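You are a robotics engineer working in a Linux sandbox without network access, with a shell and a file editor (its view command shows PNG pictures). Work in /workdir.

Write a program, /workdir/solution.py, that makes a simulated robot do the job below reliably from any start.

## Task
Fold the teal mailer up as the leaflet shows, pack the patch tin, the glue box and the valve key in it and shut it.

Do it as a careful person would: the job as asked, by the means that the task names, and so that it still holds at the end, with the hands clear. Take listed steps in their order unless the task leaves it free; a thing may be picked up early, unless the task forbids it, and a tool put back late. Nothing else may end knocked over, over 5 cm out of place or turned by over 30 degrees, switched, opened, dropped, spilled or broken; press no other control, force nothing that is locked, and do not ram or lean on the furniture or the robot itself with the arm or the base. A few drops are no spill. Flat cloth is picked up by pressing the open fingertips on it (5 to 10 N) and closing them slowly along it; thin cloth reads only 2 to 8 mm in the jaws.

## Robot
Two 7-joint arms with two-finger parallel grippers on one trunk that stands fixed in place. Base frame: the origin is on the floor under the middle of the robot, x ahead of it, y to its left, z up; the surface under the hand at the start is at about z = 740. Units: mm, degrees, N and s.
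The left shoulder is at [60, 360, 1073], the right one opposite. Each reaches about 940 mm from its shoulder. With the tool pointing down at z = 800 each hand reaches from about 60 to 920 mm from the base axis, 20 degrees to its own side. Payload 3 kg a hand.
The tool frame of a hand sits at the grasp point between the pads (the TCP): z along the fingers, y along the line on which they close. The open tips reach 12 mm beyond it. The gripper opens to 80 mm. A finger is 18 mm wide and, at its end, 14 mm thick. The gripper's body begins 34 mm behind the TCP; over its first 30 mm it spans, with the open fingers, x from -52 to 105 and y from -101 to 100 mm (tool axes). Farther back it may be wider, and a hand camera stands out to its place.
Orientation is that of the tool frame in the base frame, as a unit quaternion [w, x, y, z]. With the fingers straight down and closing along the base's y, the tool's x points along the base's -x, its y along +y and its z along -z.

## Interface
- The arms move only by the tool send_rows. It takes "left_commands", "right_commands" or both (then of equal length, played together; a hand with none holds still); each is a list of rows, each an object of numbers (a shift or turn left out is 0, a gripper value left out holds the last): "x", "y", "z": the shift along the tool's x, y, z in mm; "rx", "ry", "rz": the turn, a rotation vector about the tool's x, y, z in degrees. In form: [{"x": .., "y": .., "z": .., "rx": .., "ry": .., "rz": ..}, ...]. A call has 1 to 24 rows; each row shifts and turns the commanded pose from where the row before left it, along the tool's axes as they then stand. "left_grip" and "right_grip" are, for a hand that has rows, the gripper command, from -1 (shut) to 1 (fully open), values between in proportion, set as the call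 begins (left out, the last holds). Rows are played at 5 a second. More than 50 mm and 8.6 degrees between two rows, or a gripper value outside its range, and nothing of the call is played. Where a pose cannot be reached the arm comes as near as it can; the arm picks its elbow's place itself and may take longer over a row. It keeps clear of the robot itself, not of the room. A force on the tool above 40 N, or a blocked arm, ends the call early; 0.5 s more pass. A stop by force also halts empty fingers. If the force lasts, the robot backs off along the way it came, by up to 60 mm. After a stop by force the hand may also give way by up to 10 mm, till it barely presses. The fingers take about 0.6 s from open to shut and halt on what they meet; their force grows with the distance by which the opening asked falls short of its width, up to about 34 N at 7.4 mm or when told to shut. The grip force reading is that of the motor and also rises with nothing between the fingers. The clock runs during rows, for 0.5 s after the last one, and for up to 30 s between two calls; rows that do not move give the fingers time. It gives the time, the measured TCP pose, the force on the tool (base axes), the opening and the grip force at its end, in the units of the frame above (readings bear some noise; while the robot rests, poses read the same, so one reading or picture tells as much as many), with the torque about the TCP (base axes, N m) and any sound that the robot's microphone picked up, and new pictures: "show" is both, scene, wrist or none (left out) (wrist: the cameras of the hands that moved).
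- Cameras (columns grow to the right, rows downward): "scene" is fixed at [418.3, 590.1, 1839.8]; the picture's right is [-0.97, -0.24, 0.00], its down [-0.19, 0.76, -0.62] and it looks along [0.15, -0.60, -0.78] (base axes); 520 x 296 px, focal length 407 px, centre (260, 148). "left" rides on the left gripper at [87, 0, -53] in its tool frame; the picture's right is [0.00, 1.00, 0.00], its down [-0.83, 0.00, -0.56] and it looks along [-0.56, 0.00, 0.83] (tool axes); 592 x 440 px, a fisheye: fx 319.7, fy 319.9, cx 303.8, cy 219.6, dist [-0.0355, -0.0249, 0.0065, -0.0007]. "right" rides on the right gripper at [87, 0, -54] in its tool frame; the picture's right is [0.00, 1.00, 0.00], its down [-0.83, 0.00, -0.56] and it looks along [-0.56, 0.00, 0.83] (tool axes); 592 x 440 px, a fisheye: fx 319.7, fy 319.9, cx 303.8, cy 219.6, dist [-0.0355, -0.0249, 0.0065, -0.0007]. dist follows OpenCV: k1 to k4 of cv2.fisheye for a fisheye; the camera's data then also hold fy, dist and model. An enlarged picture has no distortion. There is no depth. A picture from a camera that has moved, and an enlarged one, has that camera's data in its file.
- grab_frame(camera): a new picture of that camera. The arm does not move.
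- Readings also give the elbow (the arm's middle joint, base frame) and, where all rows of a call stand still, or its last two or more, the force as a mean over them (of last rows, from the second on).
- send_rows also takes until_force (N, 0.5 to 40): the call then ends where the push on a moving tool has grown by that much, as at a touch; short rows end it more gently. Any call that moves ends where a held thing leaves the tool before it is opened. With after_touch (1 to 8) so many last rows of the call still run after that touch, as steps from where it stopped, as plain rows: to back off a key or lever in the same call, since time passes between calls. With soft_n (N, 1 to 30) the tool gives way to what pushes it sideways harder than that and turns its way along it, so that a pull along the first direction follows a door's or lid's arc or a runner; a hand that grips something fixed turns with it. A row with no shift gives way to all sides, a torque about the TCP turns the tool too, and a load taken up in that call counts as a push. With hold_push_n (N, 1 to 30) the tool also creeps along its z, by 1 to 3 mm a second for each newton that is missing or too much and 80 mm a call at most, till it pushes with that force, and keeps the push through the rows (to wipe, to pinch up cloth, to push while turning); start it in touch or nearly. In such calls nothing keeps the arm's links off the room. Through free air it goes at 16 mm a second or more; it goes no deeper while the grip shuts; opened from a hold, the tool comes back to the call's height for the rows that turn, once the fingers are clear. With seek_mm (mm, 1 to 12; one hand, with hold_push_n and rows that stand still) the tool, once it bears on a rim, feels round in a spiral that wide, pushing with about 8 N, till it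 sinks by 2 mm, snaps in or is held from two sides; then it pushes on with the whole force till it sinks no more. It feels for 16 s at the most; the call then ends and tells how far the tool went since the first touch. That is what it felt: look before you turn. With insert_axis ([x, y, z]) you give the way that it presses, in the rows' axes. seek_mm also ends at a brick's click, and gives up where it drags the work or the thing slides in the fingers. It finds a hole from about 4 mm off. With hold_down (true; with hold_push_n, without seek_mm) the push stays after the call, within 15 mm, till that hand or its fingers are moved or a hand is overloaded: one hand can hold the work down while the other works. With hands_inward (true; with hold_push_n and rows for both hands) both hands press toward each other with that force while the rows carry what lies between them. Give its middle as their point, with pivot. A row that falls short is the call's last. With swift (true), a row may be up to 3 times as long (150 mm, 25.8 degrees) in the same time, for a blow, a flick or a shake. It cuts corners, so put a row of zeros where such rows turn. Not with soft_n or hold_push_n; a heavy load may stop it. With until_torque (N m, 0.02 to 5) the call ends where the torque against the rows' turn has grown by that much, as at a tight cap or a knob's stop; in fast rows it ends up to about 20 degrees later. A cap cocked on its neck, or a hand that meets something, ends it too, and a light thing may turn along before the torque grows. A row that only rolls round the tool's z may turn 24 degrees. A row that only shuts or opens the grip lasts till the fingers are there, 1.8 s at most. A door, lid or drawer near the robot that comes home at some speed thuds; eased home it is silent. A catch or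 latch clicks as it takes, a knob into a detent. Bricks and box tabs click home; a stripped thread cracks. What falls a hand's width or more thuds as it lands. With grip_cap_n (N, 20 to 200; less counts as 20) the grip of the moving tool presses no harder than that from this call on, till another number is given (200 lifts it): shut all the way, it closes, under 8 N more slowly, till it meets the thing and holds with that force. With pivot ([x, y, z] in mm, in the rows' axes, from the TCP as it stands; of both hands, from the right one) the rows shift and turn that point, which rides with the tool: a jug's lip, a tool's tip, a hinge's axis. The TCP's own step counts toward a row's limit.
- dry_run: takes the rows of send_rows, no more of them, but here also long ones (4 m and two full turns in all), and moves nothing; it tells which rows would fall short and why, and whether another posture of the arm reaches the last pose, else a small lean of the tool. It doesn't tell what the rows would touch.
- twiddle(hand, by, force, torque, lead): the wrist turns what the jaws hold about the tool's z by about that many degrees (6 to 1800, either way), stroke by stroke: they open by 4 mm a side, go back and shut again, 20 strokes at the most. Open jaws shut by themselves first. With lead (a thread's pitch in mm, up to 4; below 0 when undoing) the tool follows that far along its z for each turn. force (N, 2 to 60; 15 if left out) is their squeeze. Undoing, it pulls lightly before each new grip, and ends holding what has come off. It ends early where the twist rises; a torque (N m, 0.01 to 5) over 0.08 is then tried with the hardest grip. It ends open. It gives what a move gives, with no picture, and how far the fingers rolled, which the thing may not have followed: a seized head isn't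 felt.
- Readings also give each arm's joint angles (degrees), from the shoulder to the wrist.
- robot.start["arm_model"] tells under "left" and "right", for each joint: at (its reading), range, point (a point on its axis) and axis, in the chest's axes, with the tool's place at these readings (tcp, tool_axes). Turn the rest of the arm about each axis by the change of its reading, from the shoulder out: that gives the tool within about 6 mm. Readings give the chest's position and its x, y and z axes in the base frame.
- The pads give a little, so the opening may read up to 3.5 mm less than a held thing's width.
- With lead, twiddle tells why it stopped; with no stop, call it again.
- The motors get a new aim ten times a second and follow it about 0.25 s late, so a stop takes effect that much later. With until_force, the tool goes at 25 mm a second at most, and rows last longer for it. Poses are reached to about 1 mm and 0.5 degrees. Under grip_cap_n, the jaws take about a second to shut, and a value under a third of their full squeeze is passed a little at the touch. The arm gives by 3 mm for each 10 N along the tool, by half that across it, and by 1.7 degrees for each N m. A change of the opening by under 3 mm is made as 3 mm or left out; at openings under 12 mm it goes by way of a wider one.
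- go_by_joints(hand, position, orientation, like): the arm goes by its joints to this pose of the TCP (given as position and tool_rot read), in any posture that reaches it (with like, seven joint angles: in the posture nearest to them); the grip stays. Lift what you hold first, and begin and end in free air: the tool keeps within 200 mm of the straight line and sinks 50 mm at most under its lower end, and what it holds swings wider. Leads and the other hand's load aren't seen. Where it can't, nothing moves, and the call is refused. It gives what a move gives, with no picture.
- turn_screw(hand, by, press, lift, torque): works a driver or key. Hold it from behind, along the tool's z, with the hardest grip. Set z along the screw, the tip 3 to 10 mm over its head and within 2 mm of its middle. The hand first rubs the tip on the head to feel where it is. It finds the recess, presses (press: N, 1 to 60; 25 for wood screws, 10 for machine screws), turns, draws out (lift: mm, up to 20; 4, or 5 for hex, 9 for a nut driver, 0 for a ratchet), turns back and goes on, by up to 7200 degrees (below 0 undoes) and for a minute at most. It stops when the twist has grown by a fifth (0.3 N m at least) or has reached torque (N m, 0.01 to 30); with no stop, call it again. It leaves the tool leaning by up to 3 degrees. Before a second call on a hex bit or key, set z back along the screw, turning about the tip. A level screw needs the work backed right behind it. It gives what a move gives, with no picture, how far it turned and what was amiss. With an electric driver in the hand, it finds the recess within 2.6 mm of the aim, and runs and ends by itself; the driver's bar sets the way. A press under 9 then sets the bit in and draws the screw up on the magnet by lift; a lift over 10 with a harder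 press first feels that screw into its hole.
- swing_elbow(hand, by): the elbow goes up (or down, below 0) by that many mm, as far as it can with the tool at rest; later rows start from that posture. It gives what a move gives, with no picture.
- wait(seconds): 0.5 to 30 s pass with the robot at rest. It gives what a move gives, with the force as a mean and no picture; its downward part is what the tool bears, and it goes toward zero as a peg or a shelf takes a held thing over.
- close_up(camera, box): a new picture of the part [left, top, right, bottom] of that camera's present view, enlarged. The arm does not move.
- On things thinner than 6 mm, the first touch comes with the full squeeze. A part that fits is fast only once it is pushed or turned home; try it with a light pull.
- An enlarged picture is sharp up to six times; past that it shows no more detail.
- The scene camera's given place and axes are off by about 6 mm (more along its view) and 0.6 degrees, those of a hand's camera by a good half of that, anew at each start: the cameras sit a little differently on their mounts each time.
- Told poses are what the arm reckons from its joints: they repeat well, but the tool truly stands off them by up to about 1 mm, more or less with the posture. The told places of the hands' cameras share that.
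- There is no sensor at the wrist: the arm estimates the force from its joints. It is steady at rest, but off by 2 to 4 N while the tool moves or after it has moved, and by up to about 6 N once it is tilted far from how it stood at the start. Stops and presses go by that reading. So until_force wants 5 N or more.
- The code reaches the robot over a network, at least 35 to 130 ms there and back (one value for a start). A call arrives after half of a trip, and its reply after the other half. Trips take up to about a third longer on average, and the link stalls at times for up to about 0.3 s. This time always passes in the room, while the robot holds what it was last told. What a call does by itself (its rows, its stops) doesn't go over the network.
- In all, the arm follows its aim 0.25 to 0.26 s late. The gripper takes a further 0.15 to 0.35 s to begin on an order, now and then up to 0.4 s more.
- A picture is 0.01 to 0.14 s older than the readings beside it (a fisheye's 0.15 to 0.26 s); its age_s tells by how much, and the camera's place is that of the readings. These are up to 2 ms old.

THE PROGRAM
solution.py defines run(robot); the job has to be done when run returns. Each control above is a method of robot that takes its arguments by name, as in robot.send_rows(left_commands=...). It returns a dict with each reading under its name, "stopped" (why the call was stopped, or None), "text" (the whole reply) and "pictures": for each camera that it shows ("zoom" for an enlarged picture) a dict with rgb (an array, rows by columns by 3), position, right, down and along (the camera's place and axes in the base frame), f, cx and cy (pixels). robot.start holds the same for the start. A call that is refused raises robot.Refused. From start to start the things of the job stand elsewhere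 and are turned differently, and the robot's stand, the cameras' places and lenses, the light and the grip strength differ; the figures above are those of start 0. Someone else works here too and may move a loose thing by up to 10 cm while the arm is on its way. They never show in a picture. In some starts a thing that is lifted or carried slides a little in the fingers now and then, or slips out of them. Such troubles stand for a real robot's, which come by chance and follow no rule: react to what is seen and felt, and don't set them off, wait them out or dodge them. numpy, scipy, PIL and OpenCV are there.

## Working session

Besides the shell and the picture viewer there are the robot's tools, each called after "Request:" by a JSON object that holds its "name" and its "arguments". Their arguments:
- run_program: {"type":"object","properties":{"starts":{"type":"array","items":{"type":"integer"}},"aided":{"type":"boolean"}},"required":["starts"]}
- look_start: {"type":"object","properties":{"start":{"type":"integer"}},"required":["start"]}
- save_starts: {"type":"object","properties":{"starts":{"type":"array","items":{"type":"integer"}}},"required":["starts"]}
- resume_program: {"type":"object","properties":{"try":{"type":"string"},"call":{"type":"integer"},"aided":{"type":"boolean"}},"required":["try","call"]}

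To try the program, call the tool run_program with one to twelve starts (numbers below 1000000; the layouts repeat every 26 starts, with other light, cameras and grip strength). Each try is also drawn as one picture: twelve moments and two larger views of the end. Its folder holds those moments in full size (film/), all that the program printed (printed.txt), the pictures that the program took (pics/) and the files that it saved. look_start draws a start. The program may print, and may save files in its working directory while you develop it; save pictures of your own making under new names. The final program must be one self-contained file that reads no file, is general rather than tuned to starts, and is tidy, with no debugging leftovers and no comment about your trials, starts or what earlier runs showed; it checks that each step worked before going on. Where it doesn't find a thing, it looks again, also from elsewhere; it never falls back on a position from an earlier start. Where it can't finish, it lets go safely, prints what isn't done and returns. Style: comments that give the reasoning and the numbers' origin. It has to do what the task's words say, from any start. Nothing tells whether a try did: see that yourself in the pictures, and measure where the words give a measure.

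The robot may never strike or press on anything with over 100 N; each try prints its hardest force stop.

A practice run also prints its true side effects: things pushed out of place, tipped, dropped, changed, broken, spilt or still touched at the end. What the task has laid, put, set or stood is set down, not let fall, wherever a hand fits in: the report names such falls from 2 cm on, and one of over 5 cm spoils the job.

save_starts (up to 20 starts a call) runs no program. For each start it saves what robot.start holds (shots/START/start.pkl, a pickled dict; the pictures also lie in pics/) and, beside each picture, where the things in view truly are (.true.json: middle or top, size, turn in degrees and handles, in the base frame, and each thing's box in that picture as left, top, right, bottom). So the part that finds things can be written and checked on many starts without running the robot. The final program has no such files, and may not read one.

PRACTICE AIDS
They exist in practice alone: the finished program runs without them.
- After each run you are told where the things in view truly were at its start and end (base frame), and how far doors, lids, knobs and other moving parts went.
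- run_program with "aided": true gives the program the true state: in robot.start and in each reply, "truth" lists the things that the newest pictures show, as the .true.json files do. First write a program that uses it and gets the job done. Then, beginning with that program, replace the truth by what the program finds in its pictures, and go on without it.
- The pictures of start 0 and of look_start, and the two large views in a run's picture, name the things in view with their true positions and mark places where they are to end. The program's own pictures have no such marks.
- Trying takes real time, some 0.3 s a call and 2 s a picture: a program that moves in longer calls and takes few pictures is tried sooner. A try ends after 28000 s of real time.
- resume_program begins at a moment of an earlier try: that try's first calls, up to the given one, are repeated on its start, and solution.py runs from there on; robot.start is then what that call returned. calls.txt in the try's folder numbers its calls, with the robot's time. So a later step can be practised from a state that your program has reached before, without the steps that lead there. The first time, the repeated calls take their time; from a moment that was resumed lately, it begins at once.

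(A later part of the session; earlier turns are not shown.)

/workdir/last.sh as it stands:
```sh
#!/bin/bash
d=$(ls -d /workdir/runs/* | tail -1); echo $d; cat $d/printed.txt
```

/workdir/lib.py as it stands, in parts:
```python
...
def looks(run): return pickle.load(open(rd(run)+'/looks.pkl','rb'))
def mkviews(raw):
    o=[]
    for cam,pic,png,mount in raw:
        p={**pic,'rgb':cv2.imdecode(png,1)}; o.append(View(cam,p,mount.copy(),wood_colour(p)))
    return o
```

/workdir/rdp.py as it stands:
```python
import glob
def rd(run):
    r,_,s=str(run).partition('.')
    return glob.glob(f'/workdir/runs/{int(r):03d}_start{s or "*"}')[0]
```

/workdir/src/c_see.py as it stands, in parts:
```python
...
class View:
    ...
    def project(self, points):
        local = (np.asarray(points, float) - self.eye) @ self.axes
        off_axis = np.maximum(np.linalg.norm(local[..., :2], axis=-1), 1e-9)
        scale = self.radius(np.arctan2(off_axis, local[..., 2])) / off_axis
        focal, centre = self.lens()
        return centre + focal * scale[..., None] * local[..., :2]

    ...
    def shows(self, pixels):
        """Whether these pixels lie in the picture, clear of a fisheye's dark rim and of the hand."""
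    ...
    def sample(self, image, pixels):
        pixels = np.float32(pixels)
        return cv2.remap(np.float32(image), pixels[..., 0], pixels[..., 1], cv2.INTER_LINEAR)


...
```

```bash
cd /workdir && sed -n 1,420p src/g_job.py
```

```text
# ---------------------------------------------------------------------------------------------
# The job
# ---------------------------------------------------------------------------------------------

BASE = {'x': 0.0, 'y': 0.0, 'yaw': 0.0}  # the base frame, raised to the table top


def around(place, reach):
    return [(middle - reach, middle + reach) for middle in place[:2]]


def other(side):
    return HANDS[side == 'left']


def set_after(angle, share):
    """Folded card springs back: it keeps a share, about 0.55, of any bend beyond the first 10°."""
    return share * (angle - 10)


class Job:
    def __init__(self, robot):
        self.robot, self.arms = robot, Arms(robot)
        self.mounts = {camera: np.zeros(6) for camera in (*HANDS, 'scene')}
        self.woods = {}
        self.mailer = self.edge = None
        self.last_seen = None  # the mailer at the last look, and the pictures of that look
        self.pictures = []
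        self.doubts = {}  # the hinges that were moved since the last look, and how far to search
        self.places = {}  # of the things on the table
        self.surveyed = []
        self.working = 'right'
        self.share = 0.55

    def hand(self, name, frame=None):
        return Hand(self.arms, name, frame or self.mailer)

    def pair(self, side):
        """The working hand, which is that of this side, and the holding hand."""
        self.working = side
        return [Hand(self.arms, name, self.mailer, side == 'left') for name in (side, other(side))]

    # ----- Looking

    def view(self, camera):
        picture = self.robot.grab_frame(camera=camera)['pictures'][camera]
        try:
            self.woods[camera] = wood_colour(picture)
        except Trouble:
            if camera not in self.woods:
                raise
        return View(camera, picture, self.mounts[camera], self.woods[camera])

    def overview(self, x):
        """Pictures of the table from high up, with the cameras this far ahead."""
        left, right = (Hand(self.arms, name, BASE, name == 'left') for name in HANDS)
        for hand in (left, right):
            hand.go((vec(*hand.aim[0][:2], max(hand.aim[0][2], 260)), hand.aim[1]), 80)
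            self.arms.by_joints(hand.name, hand.to_base((vec(x, -330, 300), tool(90)))[0])
        views = []
        for y in (-480, -170):
            pose = vec(x, y, 300), tool(90)
            left.go(pose, beside=(right, pose), still=2)
            views += [self.view(name) for name in HANDS]
        pose = vec(x, -330, 300), tool(90)
        left.go(pose, beside=(right, pose))
        return views

    def survey(self):
        """Finds the blank, the table's edge and the things; the blank then calibrates the cameras."""
        for x in (560, 640, 480):
            self.surveyed += self.overview(x)
            self.mailer, self.edge = find_blank(self.surveyed), find_edge(self.surveyed)
            if self.mailer and self.edge:
                break
        else:
            raise Trouble('the blank or the edge of the table is not to be seen')
        # Seen with the hand spun different ways, a camera's offset parts from the blank's place.
        views = list(self.surveyed)
        middle = world_placements(self.mailer)['floor']
        over = {**BASE, **dict(zip('xy', middle[0] @ vec(75, 0, 0) + middle[1]))}
        for name in HANDS:
            hand = Hand(self.arms, name, over, name == 'left')
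            for pose in (vec(-50, 0, 220), tool(0)), (vec(-40, 0, 200), tool(180, FRONT, 30)):
                hand.withdraw(pose[1])
                hand.go(pose, still=2)
                views.append(self.view(name))
            hand.withdraw(looking_pose()[1])
        self.calibrate(views)
        self.last_seen = self.mailer
        for thing in THINGS:
            self.find(thing, self.surveyed)

    def calibrate(self, views):
        for _ in range(2):
            self.mailer, found = fine_fit(views, self.mailer, self.mailer,
                                          {'x': 20, 'y': 20, 'yaw': 10}, calibrate=True)
        if found < 0.6:
            raise Trouble('the blank is not the shape expected')

    def pictures_of_mailer(self, names):
        frame = {'x': max(self.mailer['x'], 460), 'y': self.mailer['y'], 'yaw': 0.0}  # within easy reach
        hands = [Hand(self.arms, name, frame, name == 'left') for name in names]
        pose = looking_pose()
        for hand in hands:
            hand.withdraw(pose[1], 80)
        first, second = hands[0], hands[-1]
        first.go(pose, 80, beside=(second, pose), step=45, still=2)
        views = [self.view(name) for name in names]
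        pose = first.turning_place(), pose[1]
        first.go(pose, beside=(second, pose), step=45)
        return views

    def expect(self, angles, doubt=30):
        """Notes where hinges should come to rest, for the next look to start from."""
        self.mailer = {**self.mailer, **angles}
        self.doubts.update(dict.fromkeys(angles, doubt))

    def look(self, names=HANDS):
        """Fits the model anew: the mailer's place, and above all the hinges that were moved."""
        self.pictures = self.pictures_of_mailer(names)
        self.fit(self.pictures)
        self.last_seen, self.doubts = self.mailer, {}

    def fit(self, views):
        """Starts from what is expected; if that fits badly, from the last look, then further afield."""
        near = {'x': 24, 'y': 24, 'yaw': 12, **self.doubts}
        far = {'x': 110, 'y': 110, 'yaw': 40, 'floor': 14, 'back wall': 30, 'front wall': 30,
               **{key: 2 * doubt for key, doubt in self.doubts.items()}}
        fits = []
        for guess, doubts in (self.mailer, near), (self.last_seen, near), (self.mailer, far):
            rough = rough_fit(views, guess, doubts)
            # Hinges that no step touched still creep and sag by a degree or two.
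            fits.append(fine_fit(views, rough, guess,
                                 {**dict.fromkeys(PANELS, 1.5), 'floor': 0.3, **doubts}))
            if fits[-1][1] > 0.85:
                break
        self.mailer, found = max(fits, key=lambda fit: fit[1])
        return found

    def find(self, thing, views):
        """Searches the pictures for the thing anywhere on the table within reach."""
        place = thing.find(views, (self.edge[0] - 20, self.edge[0] + 420), (-650, 550))
        self.places[thing.name] = place
        return place

    # ----- Steps, tried again while a look shows that they didn't work

    def ensure(self, what, done, step, *args, tries=3):
        for _ in range(tries):
            if done():
                return
            try:
                step(*args)
            except Trouble as trouble:
                print(f'{what}: {trouble}')
                self.let_go()
            self.look()
        if not done():
            raise Trouble(f'could not {what}')

    def let_go(self):
        """Opens the hands a little and draws them back along their fingers, the holding one last."""
        self.arms.pressing, self.arms.carrying = {}, False
        for name in (self.working, other(self.working)):
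            hand = self.hand(name, BASE)
            if hand.aim[0][2] < 200:
                try:
                    hand.grip(min(hand.opening + 22, 80), grip_cap_n=200)
                    hand.go(backed_off(hand.aim, 80), step=20, retries=2)
                except Trouble as trouble:
                    print(f'{name} hand: {trouble}')

    def on_table(self, depth, y=0.0):
        """The frame that lies square to the table's edge, so far behind it, before the robot."""
        x, yaw = self.edge
        return {'x': x + depth / cosd(yaw) - y * np.tan(np.radians(yaw)), 'y': y, 'yaw': yaw}

    def lies_at(self, goal, slack):
        return (abs(self.mailer['x'] - goal['x']) < slack and abs(self.mailer['y'] - goal['y']) < 20
                and abs(wrap(self.mailer['yaw'] - goal['yaw'])) < 4.5)

    def slide(self, goal):
        """Presses the open fingers on the floor panel and drags it; card slips, so they overshoot."""
        hand = self.hand('left')
        shift = 1.1 * vec(goal['x'] - self.mailer['x'], goal['y'] - self.mailer['y'], 0) @ hand.axes
        spin = np.clip(1.3 * wrap(goal['yaw'] - self.mailer['yaw']), -70, 70)
        # The card turns only while it slides, by 1° in 8 mm; loops of 15 mm radius lengthen the way.
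        loops = max(0, round((8 * abs(spin) - np.linalg.norm(shift)) / 94 + 0.2))
        walls_up = self.mailer['front wall'] > 30
        spot, start = vec(-8 * walls_up, 0, CARD), tool(0 if walls_up else -spin / 2)
        hand.come_to((spot + vec(0, 0, 110), start), 80)
        hand.press(spot, (0, 0, TIP), start, 4.5, start=17 if self.mailer['floor'] > 3 else 6)
        position = hand.aim[0]
        self.arms.pressing.clear()
        self.mailer = {**self.mailer, **goal, 'floor': 0.0}
        self.doubts.update(x=np.linalg.norm(shift) + 20, y=np.linalg.norm(shift) + 20, yaw=abs(spin) + 10)
        hand.go([(position + part * shift + 15 * (turn(Z, 360 * loops * part) @ X - X),
                  turn(Z, part * spin) @ start) for part in np.linspace(0, 1, 12 * loops + 2)[1:]],
                step=9, swing=3, still=1, retries=3)
        hand.go((hand.measured[0] + 8 * Z, hand.aim[1]), step=4)
        hand.lift(110)

    def come_to_front(self, work):
        position, axes = under_front(-WALL_U, 57, 0)
        work.withdraw()
        self.arms.by_joints(work.name, work.to_base((position + vec(-20, -20, 150), axes))[0], ELBOW_OUT)
        work.grip(0, 1)

    def crease_lid_up(self):
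        """Flat card gives a finger no purchase, except where it overhangs the table.

        So the back wall is held down and the floor lifted by the overhanging front. The crease keeps
        some 14°, which later lifts the lid's edge off the table."""
        work, hold = self.pair('right')
        holding, start = tool(-180, BACK, 8), under_front(WALL_U, 160, 0, 10)
        self.come_to_front(work)
        hold.come_to((vec(80, 0, 110), holding), 80)
        hold.press((85, 0, CARD), (FINGER_X, 0, TIP), holding, 9)
        self.expect({'floor': 14, 'back wall': 14}, 16)
        work.go([shifted(start, -18, 0, 60), shifted(start, -18, 0, 0)])
        work.go(start, step=10)
        work.go([under_front(WALL_U, 160, angle) for angle in range(0, 43, 3)], still=1)
        work.go([under_front(WALL_U, 160, angle) for angle in range(42, 5, -3)])
        work.shift(-22, 0, 0)
        work.shift(0, 0, 100)
        hold.lift(100)

    def fold_front_wall(self):
        """Bends it as far as it goes, 160°, and holds it there: the crease sets further with time."""
        work, hold = self.pair('right')

        def under(angle, gap=0.0):
            return under_front(-WALL_U, 57, angle, gap, np.interp(angle, (100, 140), (15, 3)))

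        holding, begin = tool(-160, BACK + 20, 12), max(self.mailer['front wall'] - 15, 0)
        self.come_to_front(work)
        hold.come_to((vec(36, 22, 110), holding), 64)
        hold.press((36, 22, CARD), (FINGER_X, 0, TIP), holding, 9, start=14)
        self.expect({'front wall': 88}, 40)
        self.expect({f'{side} front ear': -35 for side in HANDS})  # the table brushes them outward
        work.go([shifted(under(begin, 10), -18, 0, 60), shifted(under(begin, 10), -18, 0, 0)])
        work.go(under(begin, 10), step=10)
        work.go([under(angle) for angle in [*span(begin, 132, 8), *range(135, 163, 3)]], still=2)
        self.arms.wait(8)
        work.go([under(angle) for angle in range(156, 60, -8)])
        work.shift(-30, 0, 0)
        work.shift(0, -60, 100)
        hold.lift(110)

    def fold_back_wall(self):
        """Half way with the floor held down; then, with that hand moved out to the flap, to 145°."""
        work, hold = self.pair('right')
        wall, on_flap = self.mailer['back wall'], tool(-90, LEFT, 12)
        start = under_lid(wall, 10)
        work.come_to((vec(start[0][0], -210, max(130, start[0][2])), start[1]), 0)
        self.expect({'back wall': 67, 'floor': 0}, 40)
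        self.expect({'lid': 4}, 10)
        if wall < 28:
            hold.come_to((vec(-8, 0, 110), tool(0)), 80)
            hold.press((-8, 0, CARD), (0, 0, TIP), tool(0), 7, start=17)
            work.go(shifted(start, 0, -45, 0))
            work.go(start, step=15)
            work.go([under_lid(angle) for angle in [*span(wall + 5, 80, 5), *range(75, 29, -5)]])
            hold.lift(110)
            wall = 30
        else:
            work.go(shifted(start, 0, -45, 0))
            work.go(start, step=15)
        hold.come_to((vec(0, 195, 110), on_flap), 70)
        hold.press((0, 197, CARD), (FINGER_X, 0, TIP), on_flap, 9)
        work.go([under_lid(angle) for angle in span(wall + 5, 145, 5)], still=1)
        work.go([under_lid(angle) for angle in range(140, 54, -5)])
        work.shift(0, -90, 0)
        hold.lift(110)

    def fold_ears(self, side):
        """Bends both ears of a side in, far enough for them to stay."""
        work, hold = self.pair(side)
        front, back = self.mailer['front wall'], self.mailer['back wall']
        front_ear, back_ear = self.mailer[f'{side} front ear'], self.mailer[f'{side} back ear']
        # The front ear swings just over the floor, so its wall has to be held upright.
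        hold.come_to(shifted(astride_front_wall(front), -10, 20, 70), 40)
        hold.go([astride_front_wall(front, 35), astride_front_wall(front)], step=15)
        self.pinch(hold, CARD)
        hold.go(astride_front_wall(88, -1), swing=4, still=1)
        self.expect({f'{side} front ear': 88, f'{side} back ear': 77}, 40)

        if back_ear < 35:  # half way first, to make room for the hand at the front ear
            start = at_back_ear(back, 0, 50, 12)
            work.come_to(shifted(start, 0, -45, 70), 50)
            work.go([shifted(start, 0, -45, 0), start], step=20)
            work.go([at_back_ear(back, angle, 50) for angle in [*range(0, 101, 10), *range(90, 29, -10)]])
            work.shift(0, -45, 0)
            work.shift(0, 0, 90)

        start = at_front_ear(front_ear, 12)
        work.come_to(shifted(start, -5, -30, 80), 0)
        work.go([shifted(start, 0, 0, 60), start], step=25)
        work.go([at_front_ear(angle) for angle in span(front_ear, 180, 10)], still=1)
        work.go([at_front_ear(angle) for angle in range(170, 79, -10)])
        work.shift(0, -15, 0)
        work.shift(0, -40, 70)

        start = at_back_ear(back, 48, 0, 8)
        work.go(shifted(start, 0, -45, 70))
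        work.go([shifted(start, 5, -35, 0), start], step=20)
        work.go([at_back_ear(back, angle, 0) for angle in [*range(50, 151, 10), *range(140, 69, -10)]])
        work.shift(0, -30, 0)
        work.shift(-10, -40, 90)

        hold.go(astride_front_wall(front, -1), swing=4)
        hold.grip(40)
        hold.go(astride_front_wall(front, 45), step=20)
        hold.shift(0, 40, 50)

    @staticmethod
    def pinch(hand, thickness):
        hand.grip(0, 4)
        if not thickness - 2 < hand.opening < thickness + 2.5:
            raise Trouble(f'the {hand.name} hand holds {hand.opening} mm, not {thickness} mm')

    def fold_side_wall(self, side):
        """Raises the side flap and rolls it over the ears until its tab clicks into the floor.

        The other hand holds the lid. That keeps the back wall upright, so that its ear is low enough
        for the flap to pass, and it rolls the mailer to lift the flat flap off the table."""
        _, hold = self.pair(side)
        back, lid = self.mailer['back wall'], self.mailer['lid']
        hold.come_to(backed_off(astride_lid(back, lid), 70), 60)
        hold.go(astride_lid(back, lid), step=15)
        self.pinch(hold, CARD)
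        self.expect({'back wall': 89}, 20)
        hold.go([astride_lid(angle, lid) for angle in span(back, 89, 3)], still=1)
        if self.mailer[f'{side} outer wall'] < 20:
            self.raise_flap(side, lid)
            self.look([side])
        self.roll_flap(side)
        hold.grip(60)
        hold.go(backed_off(hold.aim, 80), step=25)

    def raise_flap(self, side, lid):
        work, hold = self.pair(side)
        start = reach_with((FINGER_X, 0, TIP), (-42, -185, 32), under_flap(0)[1])
        work.come_to(shifted(start, 0, -60, 80), 0)
        self.expect({f'{side} outer wall': 34})
        hold.go([astride_lid(89, lid, roll) for roll in span(0, 11, 1.5)], still=1)
        work.go(shifted(start, 0, -50, 0))
        work.go(start, step=15)
        work.go(under_flap(25), beside=(hold, astride_lid(89, lid)), step=6, still=1)
        work.go([under_flap(angle) for angle in [*range(30, 81, 5), *range(75, 29, -5)]])
        work.shift(0, -60, 0)
        work.shift(0, 0, 80)

    def roll_flap(self, side):
        work, _ = self.pair(side)
        outer = min(self.mailer[f'{side} outer wall'], 80)
        start = rolling(outer, 0, 10)
        work.come_to(shifted(start, 0, -30, 70), ROLL_OPENING)
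        work.go([shifted(start, 0, -30, 0), start], step=20)
        self.expect({f'{side} {name}': angle for name, angle in (
            ('outer wall', 89.5), ('wall top', 82), ('inner wall', 97))}, 50)
        self.expect({f'{side} front ear': 89.5, f'{side} back ear': 89.5, 'front wall': 89.5}, 2)
        work.go([rolling(angle, 0) for angle in span(outer, 90, 5)]
                + [rolling(91, rolled) for rolled in range(10, 151, 10)], still=1)
        clamp = reach_with((0, 0, TIP), (-8, -85, 24), tool(0))
        work.go(clamp, 24, step=3, still=1)
        work.grip(0, 4)
        # Leaning the clamped wall inward levers its tab down into the slot.
        work.go([(clamp[0] - 0.15 * lean * Z, turn(X, -lean) @ clamp[1]) for lean in range(2, 23, 2)],
                still=1)
        work.grip(36, 3)
        work.go(clamp, swing=5)
        work.shift(0, 0, 90)

    def side_is_done(self, side):
        outer, top, inner = (self.mailer[f'{side} {name}']
                             for name in ('outer wall', 'wall top', 'inner wall'))
        return outer > 84 and top + inner > 165

    def hold_side_wall(self, hold):
        hold.come_to(backed_off(astride_side_wall(), 75), 34)
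        hold.go(astride_side_wall(), step=20)
        self.pinch(hold, 9.5)

    @staticmethod
    def leave_side_wall(hold):
        hold.grip(34)
        hold.go(backed_off(hold.aim, 75), step=25)
        hold.shift(0, 140, 20)

    def fold_tuck(self):
        """Turns it in the fingers to 70°, so that it stays slanted, and then pushes it down."""
        work, hold = self.pair('right')
        tuck = self.mailer['tuck']
        self.hold_side_wall(hold)
        self.expect({'tuck': set_after(138, self.share)}, 40)
        if tuck < 25:
            work.come_to(shifted(astride_tuck(0), 0, -100, 70), 40)
            work.go(shifted(astride_tuck(0), 0, 0, 60))
            work.go(astride_tuck(0), step=20)
            self.pinch(work, CARD)
            tuck = set_after(69, self.share)
            work.go([astride_tuck(angle) for angle in [*range(5, 71, 5), *span(65, tuck, 5)]])
            work.grip(30)
            work.go(backed_off(work.aim, 60), step=20)
        else:
            work.come_to(shifted(on_tuck(tuck, 40), 0, -100, 0), 30)
        work.go(on_tuck(tuck, 25), 0)
        work.go(on_tuck(tuck, 3), step=15)
        work.go([on_tuck(angle) for angle in span(tuck, 144, 6)], still=2)
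        work.go([on_tuck(angle) for angle in range(134, 63, -10)])
        work.shift(0, 0, 40)
        self.leave_side_wall(hold)

    def fold_wing(self, side):
        """A wing finds its own way into the box only if it rests at 86° or more."""
        work, hold = self.pair(side)
        angle = np.clip(10 + 88 / self.share, 150, 172)  # at 172° it lies on the lid
        opening = CARD + WING_LEVER * sind(angle)
```

```bash
cd /workdir && sed -n 420,640p src/g_job.py; cat b.sh rs.sh lib.py t17.py t18.py
```

```text
        opening = CARD + WING_LEVER * sind(angle)
        self.hold_side_wall(hold)
        start = at_wing(0, gap=12)
        work.come_to(shifted(start, 0, -70, 30), WING_OPENING)
        work.go([shifted(start, 0, -60, 0), start], step=20)
        self.expect({f'{side} wing': 94}, 40)
        work.go([at_wing(angle) for angle in range(0, 141, 10)], still=1)
        work.go(at_wing(angle, opening), opening, step=5, still=3)
        self.arms.wait(15)
        work.go(at_wing(140), WING_OPENING, step=5, still=2)
        work.go([at_wing(angle) for angle in range(130, 69, -10)])
        work.shift(0, -60, 0)
        self.leave_side_wall(hold)

    def shut_lid(self):
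        """Carries lid and tuck down together until the tuck is inside; then presses the lid home."""
        work, _ = self.pair('right')
        lid, tuck = self.mailer['lid'], self.mailer['tuck']
        start = on_roof(lid, tuck, 8)
        work.come_to(shifted(start, 0, -100, 60), ROOF_OPENING)
        work.go([shifted(start, 0, 0, 40), start], step=20)
        self.expect({'lid': 91, 'tuck': 88}, 60)
        work.go([on_roof(lid, angle) for angle in span(tuck, ROOF_ANGLE, 5)], still=1)
        work.go([on_roof(angle) for angle in span(lid, 70, 3)], still=1, retries=0)
        work.go([on_lid(70, lean, ROOF_OPENING) for lean in (34, 28, 21, 14)])
        work.go(on_lid(70, 10, 40), 40, step=2, still=2)
        work.go([on_lid(angle, np.interp(angle, (72, 90), (10, -8)), 40) for angle in range(72, 95, 2)],
                still=2, retries=0)
        work.shift(0, 0, 60)

    # ----- The things

    def place_of(self, thing):
        for x in (560, 640, 480):
            if not self.places.get(thing.name):
                self.surveyed = self.overview(x)
                self.find(thing, self.surveyed)
        if not self.places[thing.name]:
            raise Trouble(f'the {thing.name} is not to be seen')
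        return self.places[thing.name]

    def over(self, name, thing, place, yaw):
        """The hand, in a frame on the thing whose u runs along it and as near to yaw as may be."""
        yaw += wrap(place[2] - yaw, 180) * (thing.length > thing.width)
        return self.hand(name, {'x': place[0], 'y': place[1], 'yaw': yaw}), yaw

    def take(self, thing):
        """Picks the thing off the table; gives the hand, and the thing's yaw in the hand's frame."""
        place = self.place_of(thing)
        name = self.working = HANDS[int(place[1] < self.mailer['y'])]
        # The wrist turns further with its camera towards the arm's own side.
        hand, yaw = self.over(name, thing, place, 30 if name == 'right' else -30)
        self.hand(name).withdraw(turn(Z, yaw - self.mailer['yaw']) @ GRASP[1])
        for _ in range(4):
            # It may be moved while the arm is on its way, so the hand goes down only on a fresh look.
            hand.go(shifted(GRASP, 0, 0, 130), 80, step=45, still=2)
            self.places[thing.name] = None
            before, place = place, thing.find([self.view(name)], *around(place, 150))
            if place is None:
                raise Trouble('it is no longer where it was')
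            hand, yaw = self.over(name, thing, place, yaw)
            if np.hypot(*np.subtract(place, before)[:2]) < 8:
                break
        hand.go([shifted(GRASP, 0, 0, 90), shifted(GRASP, 0, 0, 20)], thing.width + 26, step=25)
        if not hand.go(GRASP, step=5, still=1, until_force=10):
            raise Trouble('the fingers met something on the way down')
        hand.grip(0, 6, grip_cap_n=20)  # the glue box is a light carton
        if abs(hand.opening + 1 - thing.width) > 5:
            raise Trouble(f'the fingers closed to {hand.opening} mm')
        self.arms.carrying = True
        return hand, place[2] - yaw

    def release(self, hand):
        self.arms.carrying = False
        hand.grip(hand.opening + 10, 3, grip_cap_n=200)
        hand.shift(0, 0, 30, step=10)
        hand.shift(0, 0, 100)

    def busy_area(self, plan, goals):
        """Where the blank will slide and the hands will pass lower than the things' tops."""
        busy = np.zeros(plan.points.shape[:2], np.uint8)

        def mark(frame, polygon):
            corners = np.array(polygon, float) @ turn(Z, frame['yaw'])[:2, :2].T + (frame['x'], frame['y'])
            cv2.fillPoly(busy, [np.int32((corners - plan.points[0, 0])[:, ::-1] / plan.cell)], 1)

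        for start, end, polygons in ((self.mailer, goals[0], [panel[3] for panel in PANELS.values()]),
                                     (*goals, [rectangle(-55, 55, -FLAP_END, FLAP_END)])):
            for part in np.linspace(0, 1.15, 12):
                for polygon in polygons:
                    mark({key: start[key] + part * (end[key] - start[key]) for key in BASE}, polygon)
        mark(goals[0], rectangle(150, 260, -190, 0))  # the hand under the lid
        mark(goals[0], rectangle(-60, 60, 0, 240))  # the hand on the left flap
        mark(goals[1], rectangle(-110, 110, -330, 330))  # the hands at the ears and the side flaps
        mark(goals[1], ring(50, 190, 18))  # a hand that took a thing from here would brush the lid
        return busy

    def clear_the_way(self, goals):
        """Sets aside each thing that lies where the folding needs room."""
        plan = Plan((self.edge[0] - 50, 850), (-650, 550), 5)
        room = cv2.distanceTransform(1 - self.busy_area(plan, goals), cv2.DIST_L2, 5) * plan.cell
        bare = plan.votes(self.surveyed, [view.wood for view in self.surveyed], 0) > 0.4
        bare = np.pad(cv2.medianBlur(np.uint8(bare), 3)[1:-1, 1:-1], 1)
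        elbow_room = cv2.distanceTransform(bare, cv2.DIST_L2, 5) * plan.cell

        def distance(place):
            return np.linalg.norm(plan.points - place[:2], axis=-1)

        def is_clear(thing):
            return room.flat[np.argmin(distance(self.place_of(thing)))] > thing.length / 2 + 22

        def set_aside(thing):
            free = (room > thing.length / 2 + 36) & (elbow_room > thing.length / 2 + 25)
            for neighbour in set(THINGS) - {thing}:
                free &= distance(self.place_of(neighbour)) > 115
            if not free.any():
                raise Trouble('there is no room for it')
            nearest = np.argmin(np.where(free, distance(self.place_of(thing)), np.inf))
            self.move(thing, plan.points.reshape(-1, 2)[nearest])

        for thing in THINGS:
            self.ensure(f'set the {thing.name} aside', lambda: is_clear(thing), set_aside, thing, tries=5)

    def move(self, thing, spot):
        """Carries it just high enough to clear the other things."""
        hand, yaw = self.take(thing)
        shift = (vec(*spot, TABLE) - hand.origin) @ hand.axes
        hand.go([shifted(GRASP, 0, 0, 24), shifted(GRASP, *(shift + 24 * Z))], step=25)
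        hand.go(shifted(GRASP, *shift), step=5, still=1, until_force=8)
        self.release(hand)
        self.places[thing.name] = (*spot, yaw + hand.yaw)

    def pack(self, thing):
        hand, yaw = self.take(thing)
        hand.shift(0, 0, 30, step=15)
        hand.shift(0, 0, CARRY_HEIGHT - 30)
        hand = self.hand(hand.name)
        (u, v, z), axes = hand.aim
        wide = hand.side * max(hand.side * v, 250)  # the body reaches 101 mm, the wings 124 mm
        hand.go([(vec(u, wide, z), axes), (vec(-30, hand.side * 250, z), GRASP[1]),
                 shifted(GRASP, -10, thing.slot, CARRY_HEIGHT)], step=30, swing=6, still=2)
        # It may have slid in the fingers, and the glue box has only 5 mm to spare at each end.
        carried = *(hand.origin + hand.axes @ vec(-10, thing.slot, 0))[:2], hand.yaw + yaw
        seen = thing.refine([self.view(hand.name)], carried, CARRY_HEIGHT)
        slid = np.subtract(seen, carried) @ hand.axes[:, 0]
        slot = shifted(GRASP, -slid, thing.slot, DROP_HEIGHT)
        hand.go(shifted(slot, 0, 0, CARRY_HEIGHT - DROP_HEIGHT - 8), step=10)
        hand.go(slot, step=5, still=1, until_force=8)
        # Against the back wall the things leave the tuck its 3 mm behind the front wall.
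        hand.shift(5, 0, 0, step=3, still=1)
        self.release(hand)

    def is_packed(self, thing):
        place = thing.find(self.pictures, *around([self.mailer['x'], self.mailer['y']], 130), CARD)
        if place is None:
            return False
        u, v, _ = (vec(*place[:2], TABLE) - self.hand('left').origin) @ self.hand('left').axes
        return abs(u) < WALL_U and abs(v) < WALL_V

    # ----- All of it, in the leaflet's order

    def do(self):
        def rests(name, least):
            return lambda: self.mailer[name] > least

        self.survey()
        # 79 mm behind the edge the front wall overhangs by 30 mm. Once the front and back walls are
        # up, the mailer goes further in, to where the arms have room for their leaning poses.
        at_edge, further_in = (self.on_table(79, max(0, 430 - self.edge[0]) / 2),
                               self.on_table(580 - self.edge[0]))
        self.clear_the_way((at_edge, further_in))
        self.look()
        self.ensure('slide the blank to the edge', lambda: self.lies_at(at_edge, 6), self.slide, at_edge,
                    tries=7)
        self.ensure('lift the lid off the table', rests('back wall', 9), self.crease_lid_up)
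        self.ensure('fold the front wall', rests('front wall', 79), self.fold_front_wall)
        self.share = self.mailer['front wall'] / 158
        self.ensure('fold the back wall', rests('back wall', 55), self.fold_back_wall)
        self.ensure('slide the mailer in', lambda: self.lies_at(further_in, 15), self.slide, further_in,
                    tries=5)
        for side in ('right', 'left'):
            self.ensure(f'fold the {side} ears',
                        lambda: min(self.mailer[f'{side} {end} ear'] for end in ('front', 'back')) > 58,
                        self.fold_ears, side)
        for side in HANDS:
            self.ensure(f'fold the {side} wall', lambda: self.side_is_done(side), self.fold_side_wall, side)
        for thing in THINGS:
            self.ensure(f'pack the {thing.name}', lambda: self.is_packed(thing), self.pack, thing, tries=6)
        self.ensure('fold the tuck', rests('tuck', 55), self.fold_tuck)
        for side in ('right', 'left'):
            self.ensure(f'fold the {side} wing', rests(f'{side} wing', 85), self.fold_wing, side)
        self.ensure('shut the lid', rests('lid', 86), self.shut_lid)


def run(robot):
    job = Job(robot)
    try:
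        job.do()
    except (Trouble, robot.Refused) as trouble:
        print(f'Not done: {trouble}')
        job.let_go()
    else:
        print('The mailer is folded, packed and shut.')
#!/bin/bash
# b.sh            -> final build;  b.sh 'python lines' -> dev build
cd /workdir; cat src/[a-g]_*.py > solution.py
if [ $# -gt 0 ]; then cat src/z_aid.py >> solution.py; printf '%s\n' "$@" >> solution.py; fi
python -c "import ast;ast.parse(open('solution.py').read())"
#!/bin/bash
# rs.sh RUN N [python lines] -> dev build that resumes the run at its call N
cd /workdir; r=$(python -c "from rdp import rd;print(rd('$1'))"); n=$2; shift; shift
blob=$(python -c "
import pickle,base64
S=pickle.load(open('$r/calls.pkl','rb'))[1]
if $n not in S: raise SystemExit(str(list(S)))
print(base64.b64encode(pickle.dumps(S[$n])).decode())") && ./b.sh "resume_from('$blob')" "$@" && echo $r
from rdp import rd
import glob,json,pickle,time
for f in ('a_base','b_card','c_see'): exec(compile(open(f'/workdir/src/{f}.py').read(),f,'exec'))
from PIL import Image
np.set_printoptions(precision=2,suppress=True,linewidth=200)
def overlay(view,mailer,scale=2,crop=True):
    placed=world_placements(mailer); panel,pts,nrm,line=visible_edges(view,placed); px=view.project(pts); off=edge_offsets(view,px,nrm,line,4)
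    im=cv2.resize(view.picture['rgb'],None,fx=scale,fy=scale,interpolation=cv2.INTER_CUBIC); im=np.uint8(255*(im/255.)**.7)
    for p,o,l in zip(px,off,line):
        c=(255,0,0) if not abs(o)<1.5 else (255,255,0) if l else (255,255,255)
        cv2.circle(im,tuple(np.int32(((p+.5)*scale-.5)*8)),8,c,-1,cv2.LINE_AA,3)
    if crop and len(px):
        lo=np.maximum(np.int32(px.min(0)-20)*scale,0); hi=np.int32(px.max(0)+20)*scale; im=im[lo[1]:hi[1],lo[0]:hi[0]]
    return im
def sheet(ims,cols,fn='/workdir/pics/m.png'):
    H=max(i.shape[0] for i in ims); W=max(i.shape[1] for i in ims); M=np.zeros((H*((len(ims)+cols-1)//cols),W*cols,3),np.uint8)
    for k,i in enumerate(ims): M[k//cols*H:k//cols*H+i.shape[0],k%cols*W:k%cols*W+i.shape[1]]=i
    Image.fromarray(M).save(fn)
exec(compile(open('/workdir/src/d_things.py').read(),'d','exec'))
def looks(run): return pickle.load(open(rd(run)+'/looks.pkl','rb'))
def mkviews(raw):
    o=[]
    for cam,pic,png,mount in raw:
        p={**pic,'rgb':cv2.imdecode(png,1)}; o.append(View(cam,p,mount.copy(),wood_colour(p)))
    return o
exec(open('/workdir/lib.py').read())
import sys
L=looks(sys.argv[1]); ims=[]
for i in sys.argv[2:]:
    l=L[int(i)]
    for v in mkviews(l['views']):
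        ims.append(overlay(v,l['est']) if l['kind']=='look' else v.picture['rgb'])
sheet(ims,min(4,len(ims)) if max(i.shape[1] for i in ims)<480 else 3 if len(ims)>4 else 2)
exec(open('/workdir/lib.py').read())
import sys
L=looks(sys.argv[1]); S=[(i,l) for i,l in enumerate(L) if l['kind'] in('look','cal') and l['truth']]
def state(l): return {**l['est'],**l.get('prior',{}),**l['truth']}
def solve(items,cam,extra=False):
    mount=np.zeros(6); V=[]
    for i,l in items:
        for v in mkviews(l['views']):
            if v.camera==cam: v.mount=mount; v.place(); V.append((i,v,state(l)))
    for reach in (12,8,5,3,3):
        E=[edge_equations(v,m,['x'],reach) for _,v,m in V]; o=np.concatenate([e[0] for e in E]); J=np.vstack([e[2] for e in E]); ok=~np.isnan(o); o=o[ok]; J=np.c_[J[ok],np.ones(ok.sum())*extra]; d=np.zeros(7)
        for _ in range(4):
            w=1/(1+((o-J@d)/(.3*reach))**2); d=np.linalg.solve((J.T*w)@J+1e-3*np.eye(7),(J.T*w)@o)
        mount+=d[:6]
        for _,v,_ in V: v.place()
    return mount,d[6],np.mean(abs(o-J@d)<1),V
if __name__=='__main__':
  for cam in HANDS:
    print(cam,'used',[v[3] for v in L[0]['views'] if v[0]==cam][0])
    for name,items in (('cal',S[:1]),('flat looks',S[1:6]),('box',S[-8:-4]),('all',S[:1]+S[1::2])):
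        for ex in (0,1):
            m,b,q,V=solve(items,cam,ex); print('  ',name,m,'bias %.2f q %.2f'%(b,q))
```

```bash
cd /workdir && ./last.sh | tail -120; cat t11.py
```

```text
/workdir/runs/063_start1
  L0 n31 edge 348,1.0 [-3.5 -3.3  8.2 -0.   0.4  0.1] [ 1.8 -3.1 -2.1 -0.2  0.3 -0.2] (470,-61,-16) err [ 1.2 -0.6  0.3] 
  L1 glue box [ 490.8 -322.1  247. ] err [0.8 0.9 1. ]
  L2 valve key [ 447.1 -499.1  176. ] err [1.1 1.9 0. ]
  L3 patch tin [403. 139.   0.] err [ 1. -2.  0.]
@ move glue box n31 61s
@ take glue box n31 61s
  L4 glue box [ 490.7 -320.7  246. ] err [0.7 2.3 0. ]
  L5 n49 q0.90 (470,-61,-16) err [ 0.1 -0.   0.2] 
@ move patch tin n49 89s
@ take patch tin n49 89s
  L6 patch tin [402. 139.   0.] err [ 0. -2.  0.]
  ! 57 move:1540 stopped in row 6 (left hand): changed by as much as was asked; the commanded pose now lies on the row's line, as far along as the tool got
  L7 n67 q0.92 (470,-61,-16) err [ 0.3 -0.5  0.2] 
  L8 n73 q0.92 (470,-61,-16) err [ 0.2 -0.4  0.2] 
@ slide  n73 125s
  L9 n89 q0.92 (431,15,-7) err [ 0.1 -0.3  0.1] 
@ slide  n89 155s
  L10 n104 q0.92 (428,32,-2) err [-0.  -0.4  0. ] 
@ crease_lid_up  n104 182s
  L11 n126 q0.93 (428,31,-2) err [-0.  -0.2 -0. ] tip=13(+1)
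@ fold_front_wall  n126 228s
  ! 140 fold_front_wall:1240 right hand out of reach: row 3 (row 3: the arm would meet the robot's body; short by 22.0 mm and 0.0 degrees)
fold the front wall: a pose is out of reach
  ! 142 let_go:1162 right hand out of reach: row 1 (row 1: the arm would meet the robot's body; short by 20.0 mm and 0.0 degrees)
right hand: a pose is out of reach
  L12 n152 q0.91 (435,27,-0) err [ 0.6 -0.3  0.2] F=88(-1) lfe=-18(+2) rfe=-18(+0)
@ fold_back_wall  n152 293s
  ! 161 fold_back_wall:1256 stopped in row 24 (left hand): passed its limit at 40 N
  L13 n182 q0.85 (433,27,2) err [ 0.9 -1.2 -0.1] tip=0(+2) lid=1(+1)
@ slide  n182 363s
  ! 187 slide:1190 stopped in row 3 (left hand): passed its limit at 40 N
  ! 188 slide:1190 stopped in row 5 (left hand): passed its limit at 40 N
  ! 189 slide:1190 stopped in row 6 (left hand): passed its limit at 40 N
  L14 n201 q0.84 (560,9,4) err [ 1.2 -0.8 -0.1] 
@ slide  n201 398s
  L15 n216 q0.80 (578,3,3) err [ 1.2 -0.8 -0.1] 
@ fold_ears right n216 425s
  L16 n252 q0.74 (578,4,3) err [ 0.9 -1.4 -0.1] rfe=90(+6) rbe=71(+4)
@ fold_ears left n252 495s
  L17 n288 q0.76 (578,3,3) err [ 0.8 -0.7  0.2] lfe=90(+2) lbe=71(+3)
@ fold_side_wall left n288 561s
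  L18 n307 q0.85 (573,1,3) err [ 0.8 -3.6  0.1] B=84(+1)
@ roll_flap left n307 603s
  ! 315 roll_flap:1362 heard: click
  L19 n328 q0.68 (575,2,3) err [ 1.1 -1.9  0. ] lfe=89(+0) lbe=89(+0) lo=90(+3) lt=83(-78) li=96(+36)
@ fold_side_wall right n328 643s
  L20 n347 q0.79 (576,2,3) err [ 1.8  2.9 -0.1] B=88(+0)
@ roll_flap right n347 684s
  ! 355 roll_flap:1362 heard: click
  L21 n368 q0.63 (577,2,3) err [ 2.4 -2.6  0.5] rfe=89(-0) rt=85(-8) ri=95(+35)
  L22 glue box None 
@ pack glue box n368 724s
@ take glue box n368 724s
  L23 glue box [ 532.9 -420.1  245.5] err [ 0.9  1.9 -0.5]
  L24 held glue box slid [-0.6  1.   0.5] (array([-1.9, -0.5,  0. ]), 0)
  L25 n391 q0.66 (577,2,3) err [ 2.9 -2.4  0.5] 
  L26 glue box [578.8  37.1 184. ] err [-0.2 -1.9  1. ]
  L27 valve key None 
@ pack valve key n391 761s
@ take valve key n391 761s
  L28 valve key [ 448.6 -500.5  176.5] err [2.6 0.5 0.5]
  L29 held valve key slid [-0.5 -0.  -1. ] (array([-3.2, -0.6,  0. ]), 0)
  L30 n414 q0.66 (577,2,3) err [ 3.  -2.9  0.6] 
  L31 valve key [583.  -42.3 184. ] err [ 0.  -0.3  1. ]
  L32 patch tin None 
@ pack patch tin n414 800s
@ take patch tin n414 800s
  L33 patch tin [403.5 340.    0. ] err [ 1.5 -1.   0. ]
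  L34 held patch tin slid [-7.  -2.1  0. ] (array([-1.2,  1.5, -1. ]), 0)
  L35 n437 q0.65 (577,2,3) err [ 2.8 -2.9  0.6] 
  L36 patch tin None 
@ pack patch tin n437 837s
@ take patch tin n437 837s
  L37 patch tin None 
  L38 patch tin [589.  -1.   0.] err [0. 1. 0.]
  L39 patch tin None 
pack the patch tin: it is no longer where it was
  L40 n473 q0.65 (577,2,4) err [ 2.5 -3.  -0. ] 
  L41 patch tin None 
@ pack patch tin n473 879s
@ take patch tin n473 879s
  L42 patch tin [589.5  -3.    0. ] err [ 0.5 -1.   0. ]
  L43 patch tin None 
pack the patch tin: it is no longer where it was
  L44 n498 q0.64 (577,2,4) err [ 1.9 -3.  -0. ] 
  L45 patch tin None 
@ pack patch tin n498 909s
@ take patch tin n498 909s
  L46 patch tin None 
  L47 patch tin [589.   -2.5   0. ] err [ 0.  -0.5  0. ]
  L48 patch tin None 
pack the patch tin: it is no longer where it was
  L49 n534 q0.65 (577,2,4) err [ 2.1 -3.  -0.1] 
  L50 patch tin None 
@ pack patch tin n534 951s
@ take patch tin n534 951s
  L51 patch tin None 
  L52 patch tin [589.   -2.5   0. ] err [ 0.  -0.5  0. ]
  L53 patch tin None 
pack the patch tin: it is no longer where it was
  L54 n570 q0.65 (577,2,4) err [ 1.9 -3.1  0. ] 
  L55 patch tin None 
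@ pack patch tin n570 992s
@ take patch tin n570 992s
  L56 patch tin [589.   -1.5   0. ] err [0.  0.5 0. ]
  L57 patch tin None 
pack the patch tin: it is no longer where it was
  L58 n595 q0.65 (577,2,4) err [ 2.1 -2.7  0. ] 
  L59 patch tin None 
Not done: could not pack the patch tin
END {'patch tin': ([589.0, -2.0, 751.0], 127.0, 0), 'glue box': ([579.0, 38.0, 751.0], 3.0, 0), 'valve key': ([584.0, -46.0, 751.0], 2.0, 0)}
exec(open('/workdir/lib.py').read())
import sys
for r in sys.argv[1:]:
    L=looks(r); cal=[l for l in L if l['kind']=='cal']
    if cal:
        V=mkviews(cal[0]['views'])[:4]; e=cal[0]['edge'][0]
        for t in THINGS:
            t0=time.time(); o=t.find(V,(e-20,e+420),(-650,550)); T=cal[0]['T'].get(t.name)
            print(r,t.name,o and vec(*o),o and T and vec(o[0]-T['centre'][0],o[1]-T['centre'][1],wrap(o[2]-T['yaw'],180)),round(time.time()-t0,1))
    for i,l in enumerate(L):
        if l['kind']=='thing' and l['views']:
            t=[x for x in THINGS if x.name==l['name']][0]; o=t.find(mkviews(l['views']),*l['args'][0],**l['args'][1]); T=l['truth']
            print('  ',i,t.name,o and vec(*o),o and T and vec(o[0]-T['centre'][0],o[1]-T['centre'][1],wrap(o[2]-T['yaw'],180)))
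```

```bash
cd /workdir && cat > t19.py <<'EOF'
exec(open('/workdir/lib.py').read())
import sys,glob
# colour of things at their true places in all recorded views
for r in sys.argv[1:]:
    L=looks(r)
    for i,l in enumerate(L):
        if l['kind'] in('thing','held') and l['views'] and l['truth'] and l['name']=='patch tin':
            for v in mkviews(l['views']):
                c=np.array(l['truth']['centre'])+(0,0,8); pts=c+np.array([(a,b,0) for a in range(-14,15,4) for b in range(-14,15,4)]); px=v.project(pts)
                if not v.shows(px).all(): continue
                col=v.sample(v.colour,px[None])[0]; g=col[:,1]
                print(r,i,l['kind'],v.camera,'r/g',np.percentile(col[:,0]/g,[10,50,90]),'g',np.median(g).round(2),'b/g',np.percentile(col[:,2]/g,[10,50,90]))
EOF
python t19.py 63 62 61.15 2>&1 | head -60; ls runs | tail -8
```

```text
63 6 thing left r/g [0.52 0.55 0.68] g 0.73 b/g [1.87 2.37 2.44]
63 32 thing right r/g [0.45 0.54 0.63] g 0.69 b/g [1.96 2.31 2.64]
63 33 thing left r/g [0.53 0.56 0.72] g 0.76 b/g [1.74 2.35 2.42]
63 34 held left r/g [0.35 0.46 0.74] g 0.41 b/g [1.75 2.52 2.72]
63 36 thing left r/g [0.4  0.44 0.65] g 0.53 b/g [1.84 2.68 2.78]
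63 36 thing right r/g [0.39 0.42 0.64] g 0.52 b/g [1.92 2.75 2.85]
63 39 thing right r/g [0.27 0.32 0.71] g 0.36 b/g [1.77 2.91 3.02]
63 41 thing left r/g [0.41 0.46 0.66] g 0.53 b/g [1.87 2.68 2.81]
63 41 thing right r/g [0.38 0.42 0.66] g 0.52 b/g [1.94 2.78 2.9 ]
63 43 thing right r/g [0.27 0.31 0.7 ] g 0.36 b/g [1.79 2.97 3.07]
63 45 thing left r/g [0.41 0.46 0.67] g 0.53 b/g [1.8  2.66 2.82]
63 45 thing right r/g [0.38 0.42 0.62] g 0.5 b/g [2.02 2.82 2.91]
63 48 thing right r/g [0.26 0.31 0.7 ] g 0.35 b/g [1.74 2.97 3.07]
63 50 thing left r/g [0.41 0.46 0.65] g 0.54 b/g [1.87 2.65 2.8 ]
63 50 thing right r/g [0.39 0.43 0.65] g 0.51 b/g [1.94 2.78 2.88]
63 53 thing right r/g [0.26 0.31 0.73] g 0.34 b/g [1.7  3.   3.18]
63 55 thing left r/g [0.41 0.47 0.67] g 0.54 b/g [1.82 2.66 2.8 ]
63 55 thing right r/g [0.38 0.41 0.62] g 0.51 b/g [1.96 2.8  2.9 ]
63 57 thing right r/g [0.25 0.3  0.72] g 0.35 b/g [1.72 2.97 3.08]
63 59 thing left r/g [0.4  0.46 0.67] g 0.53 b/g [1.79 2.67 2.81]
63 59 thing right r/g [0.39 0.42 0.62] g 0.52 b/g [1.97 2.74 2.85]
62 6 thing left r/g [0.52 0.55 0.69] g 0.74 b/g [1.84 2.36 2.43]
057_start15
058_start15
059_start15
060_start15
061_start1
061_start15
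062_start1
063_start1
```

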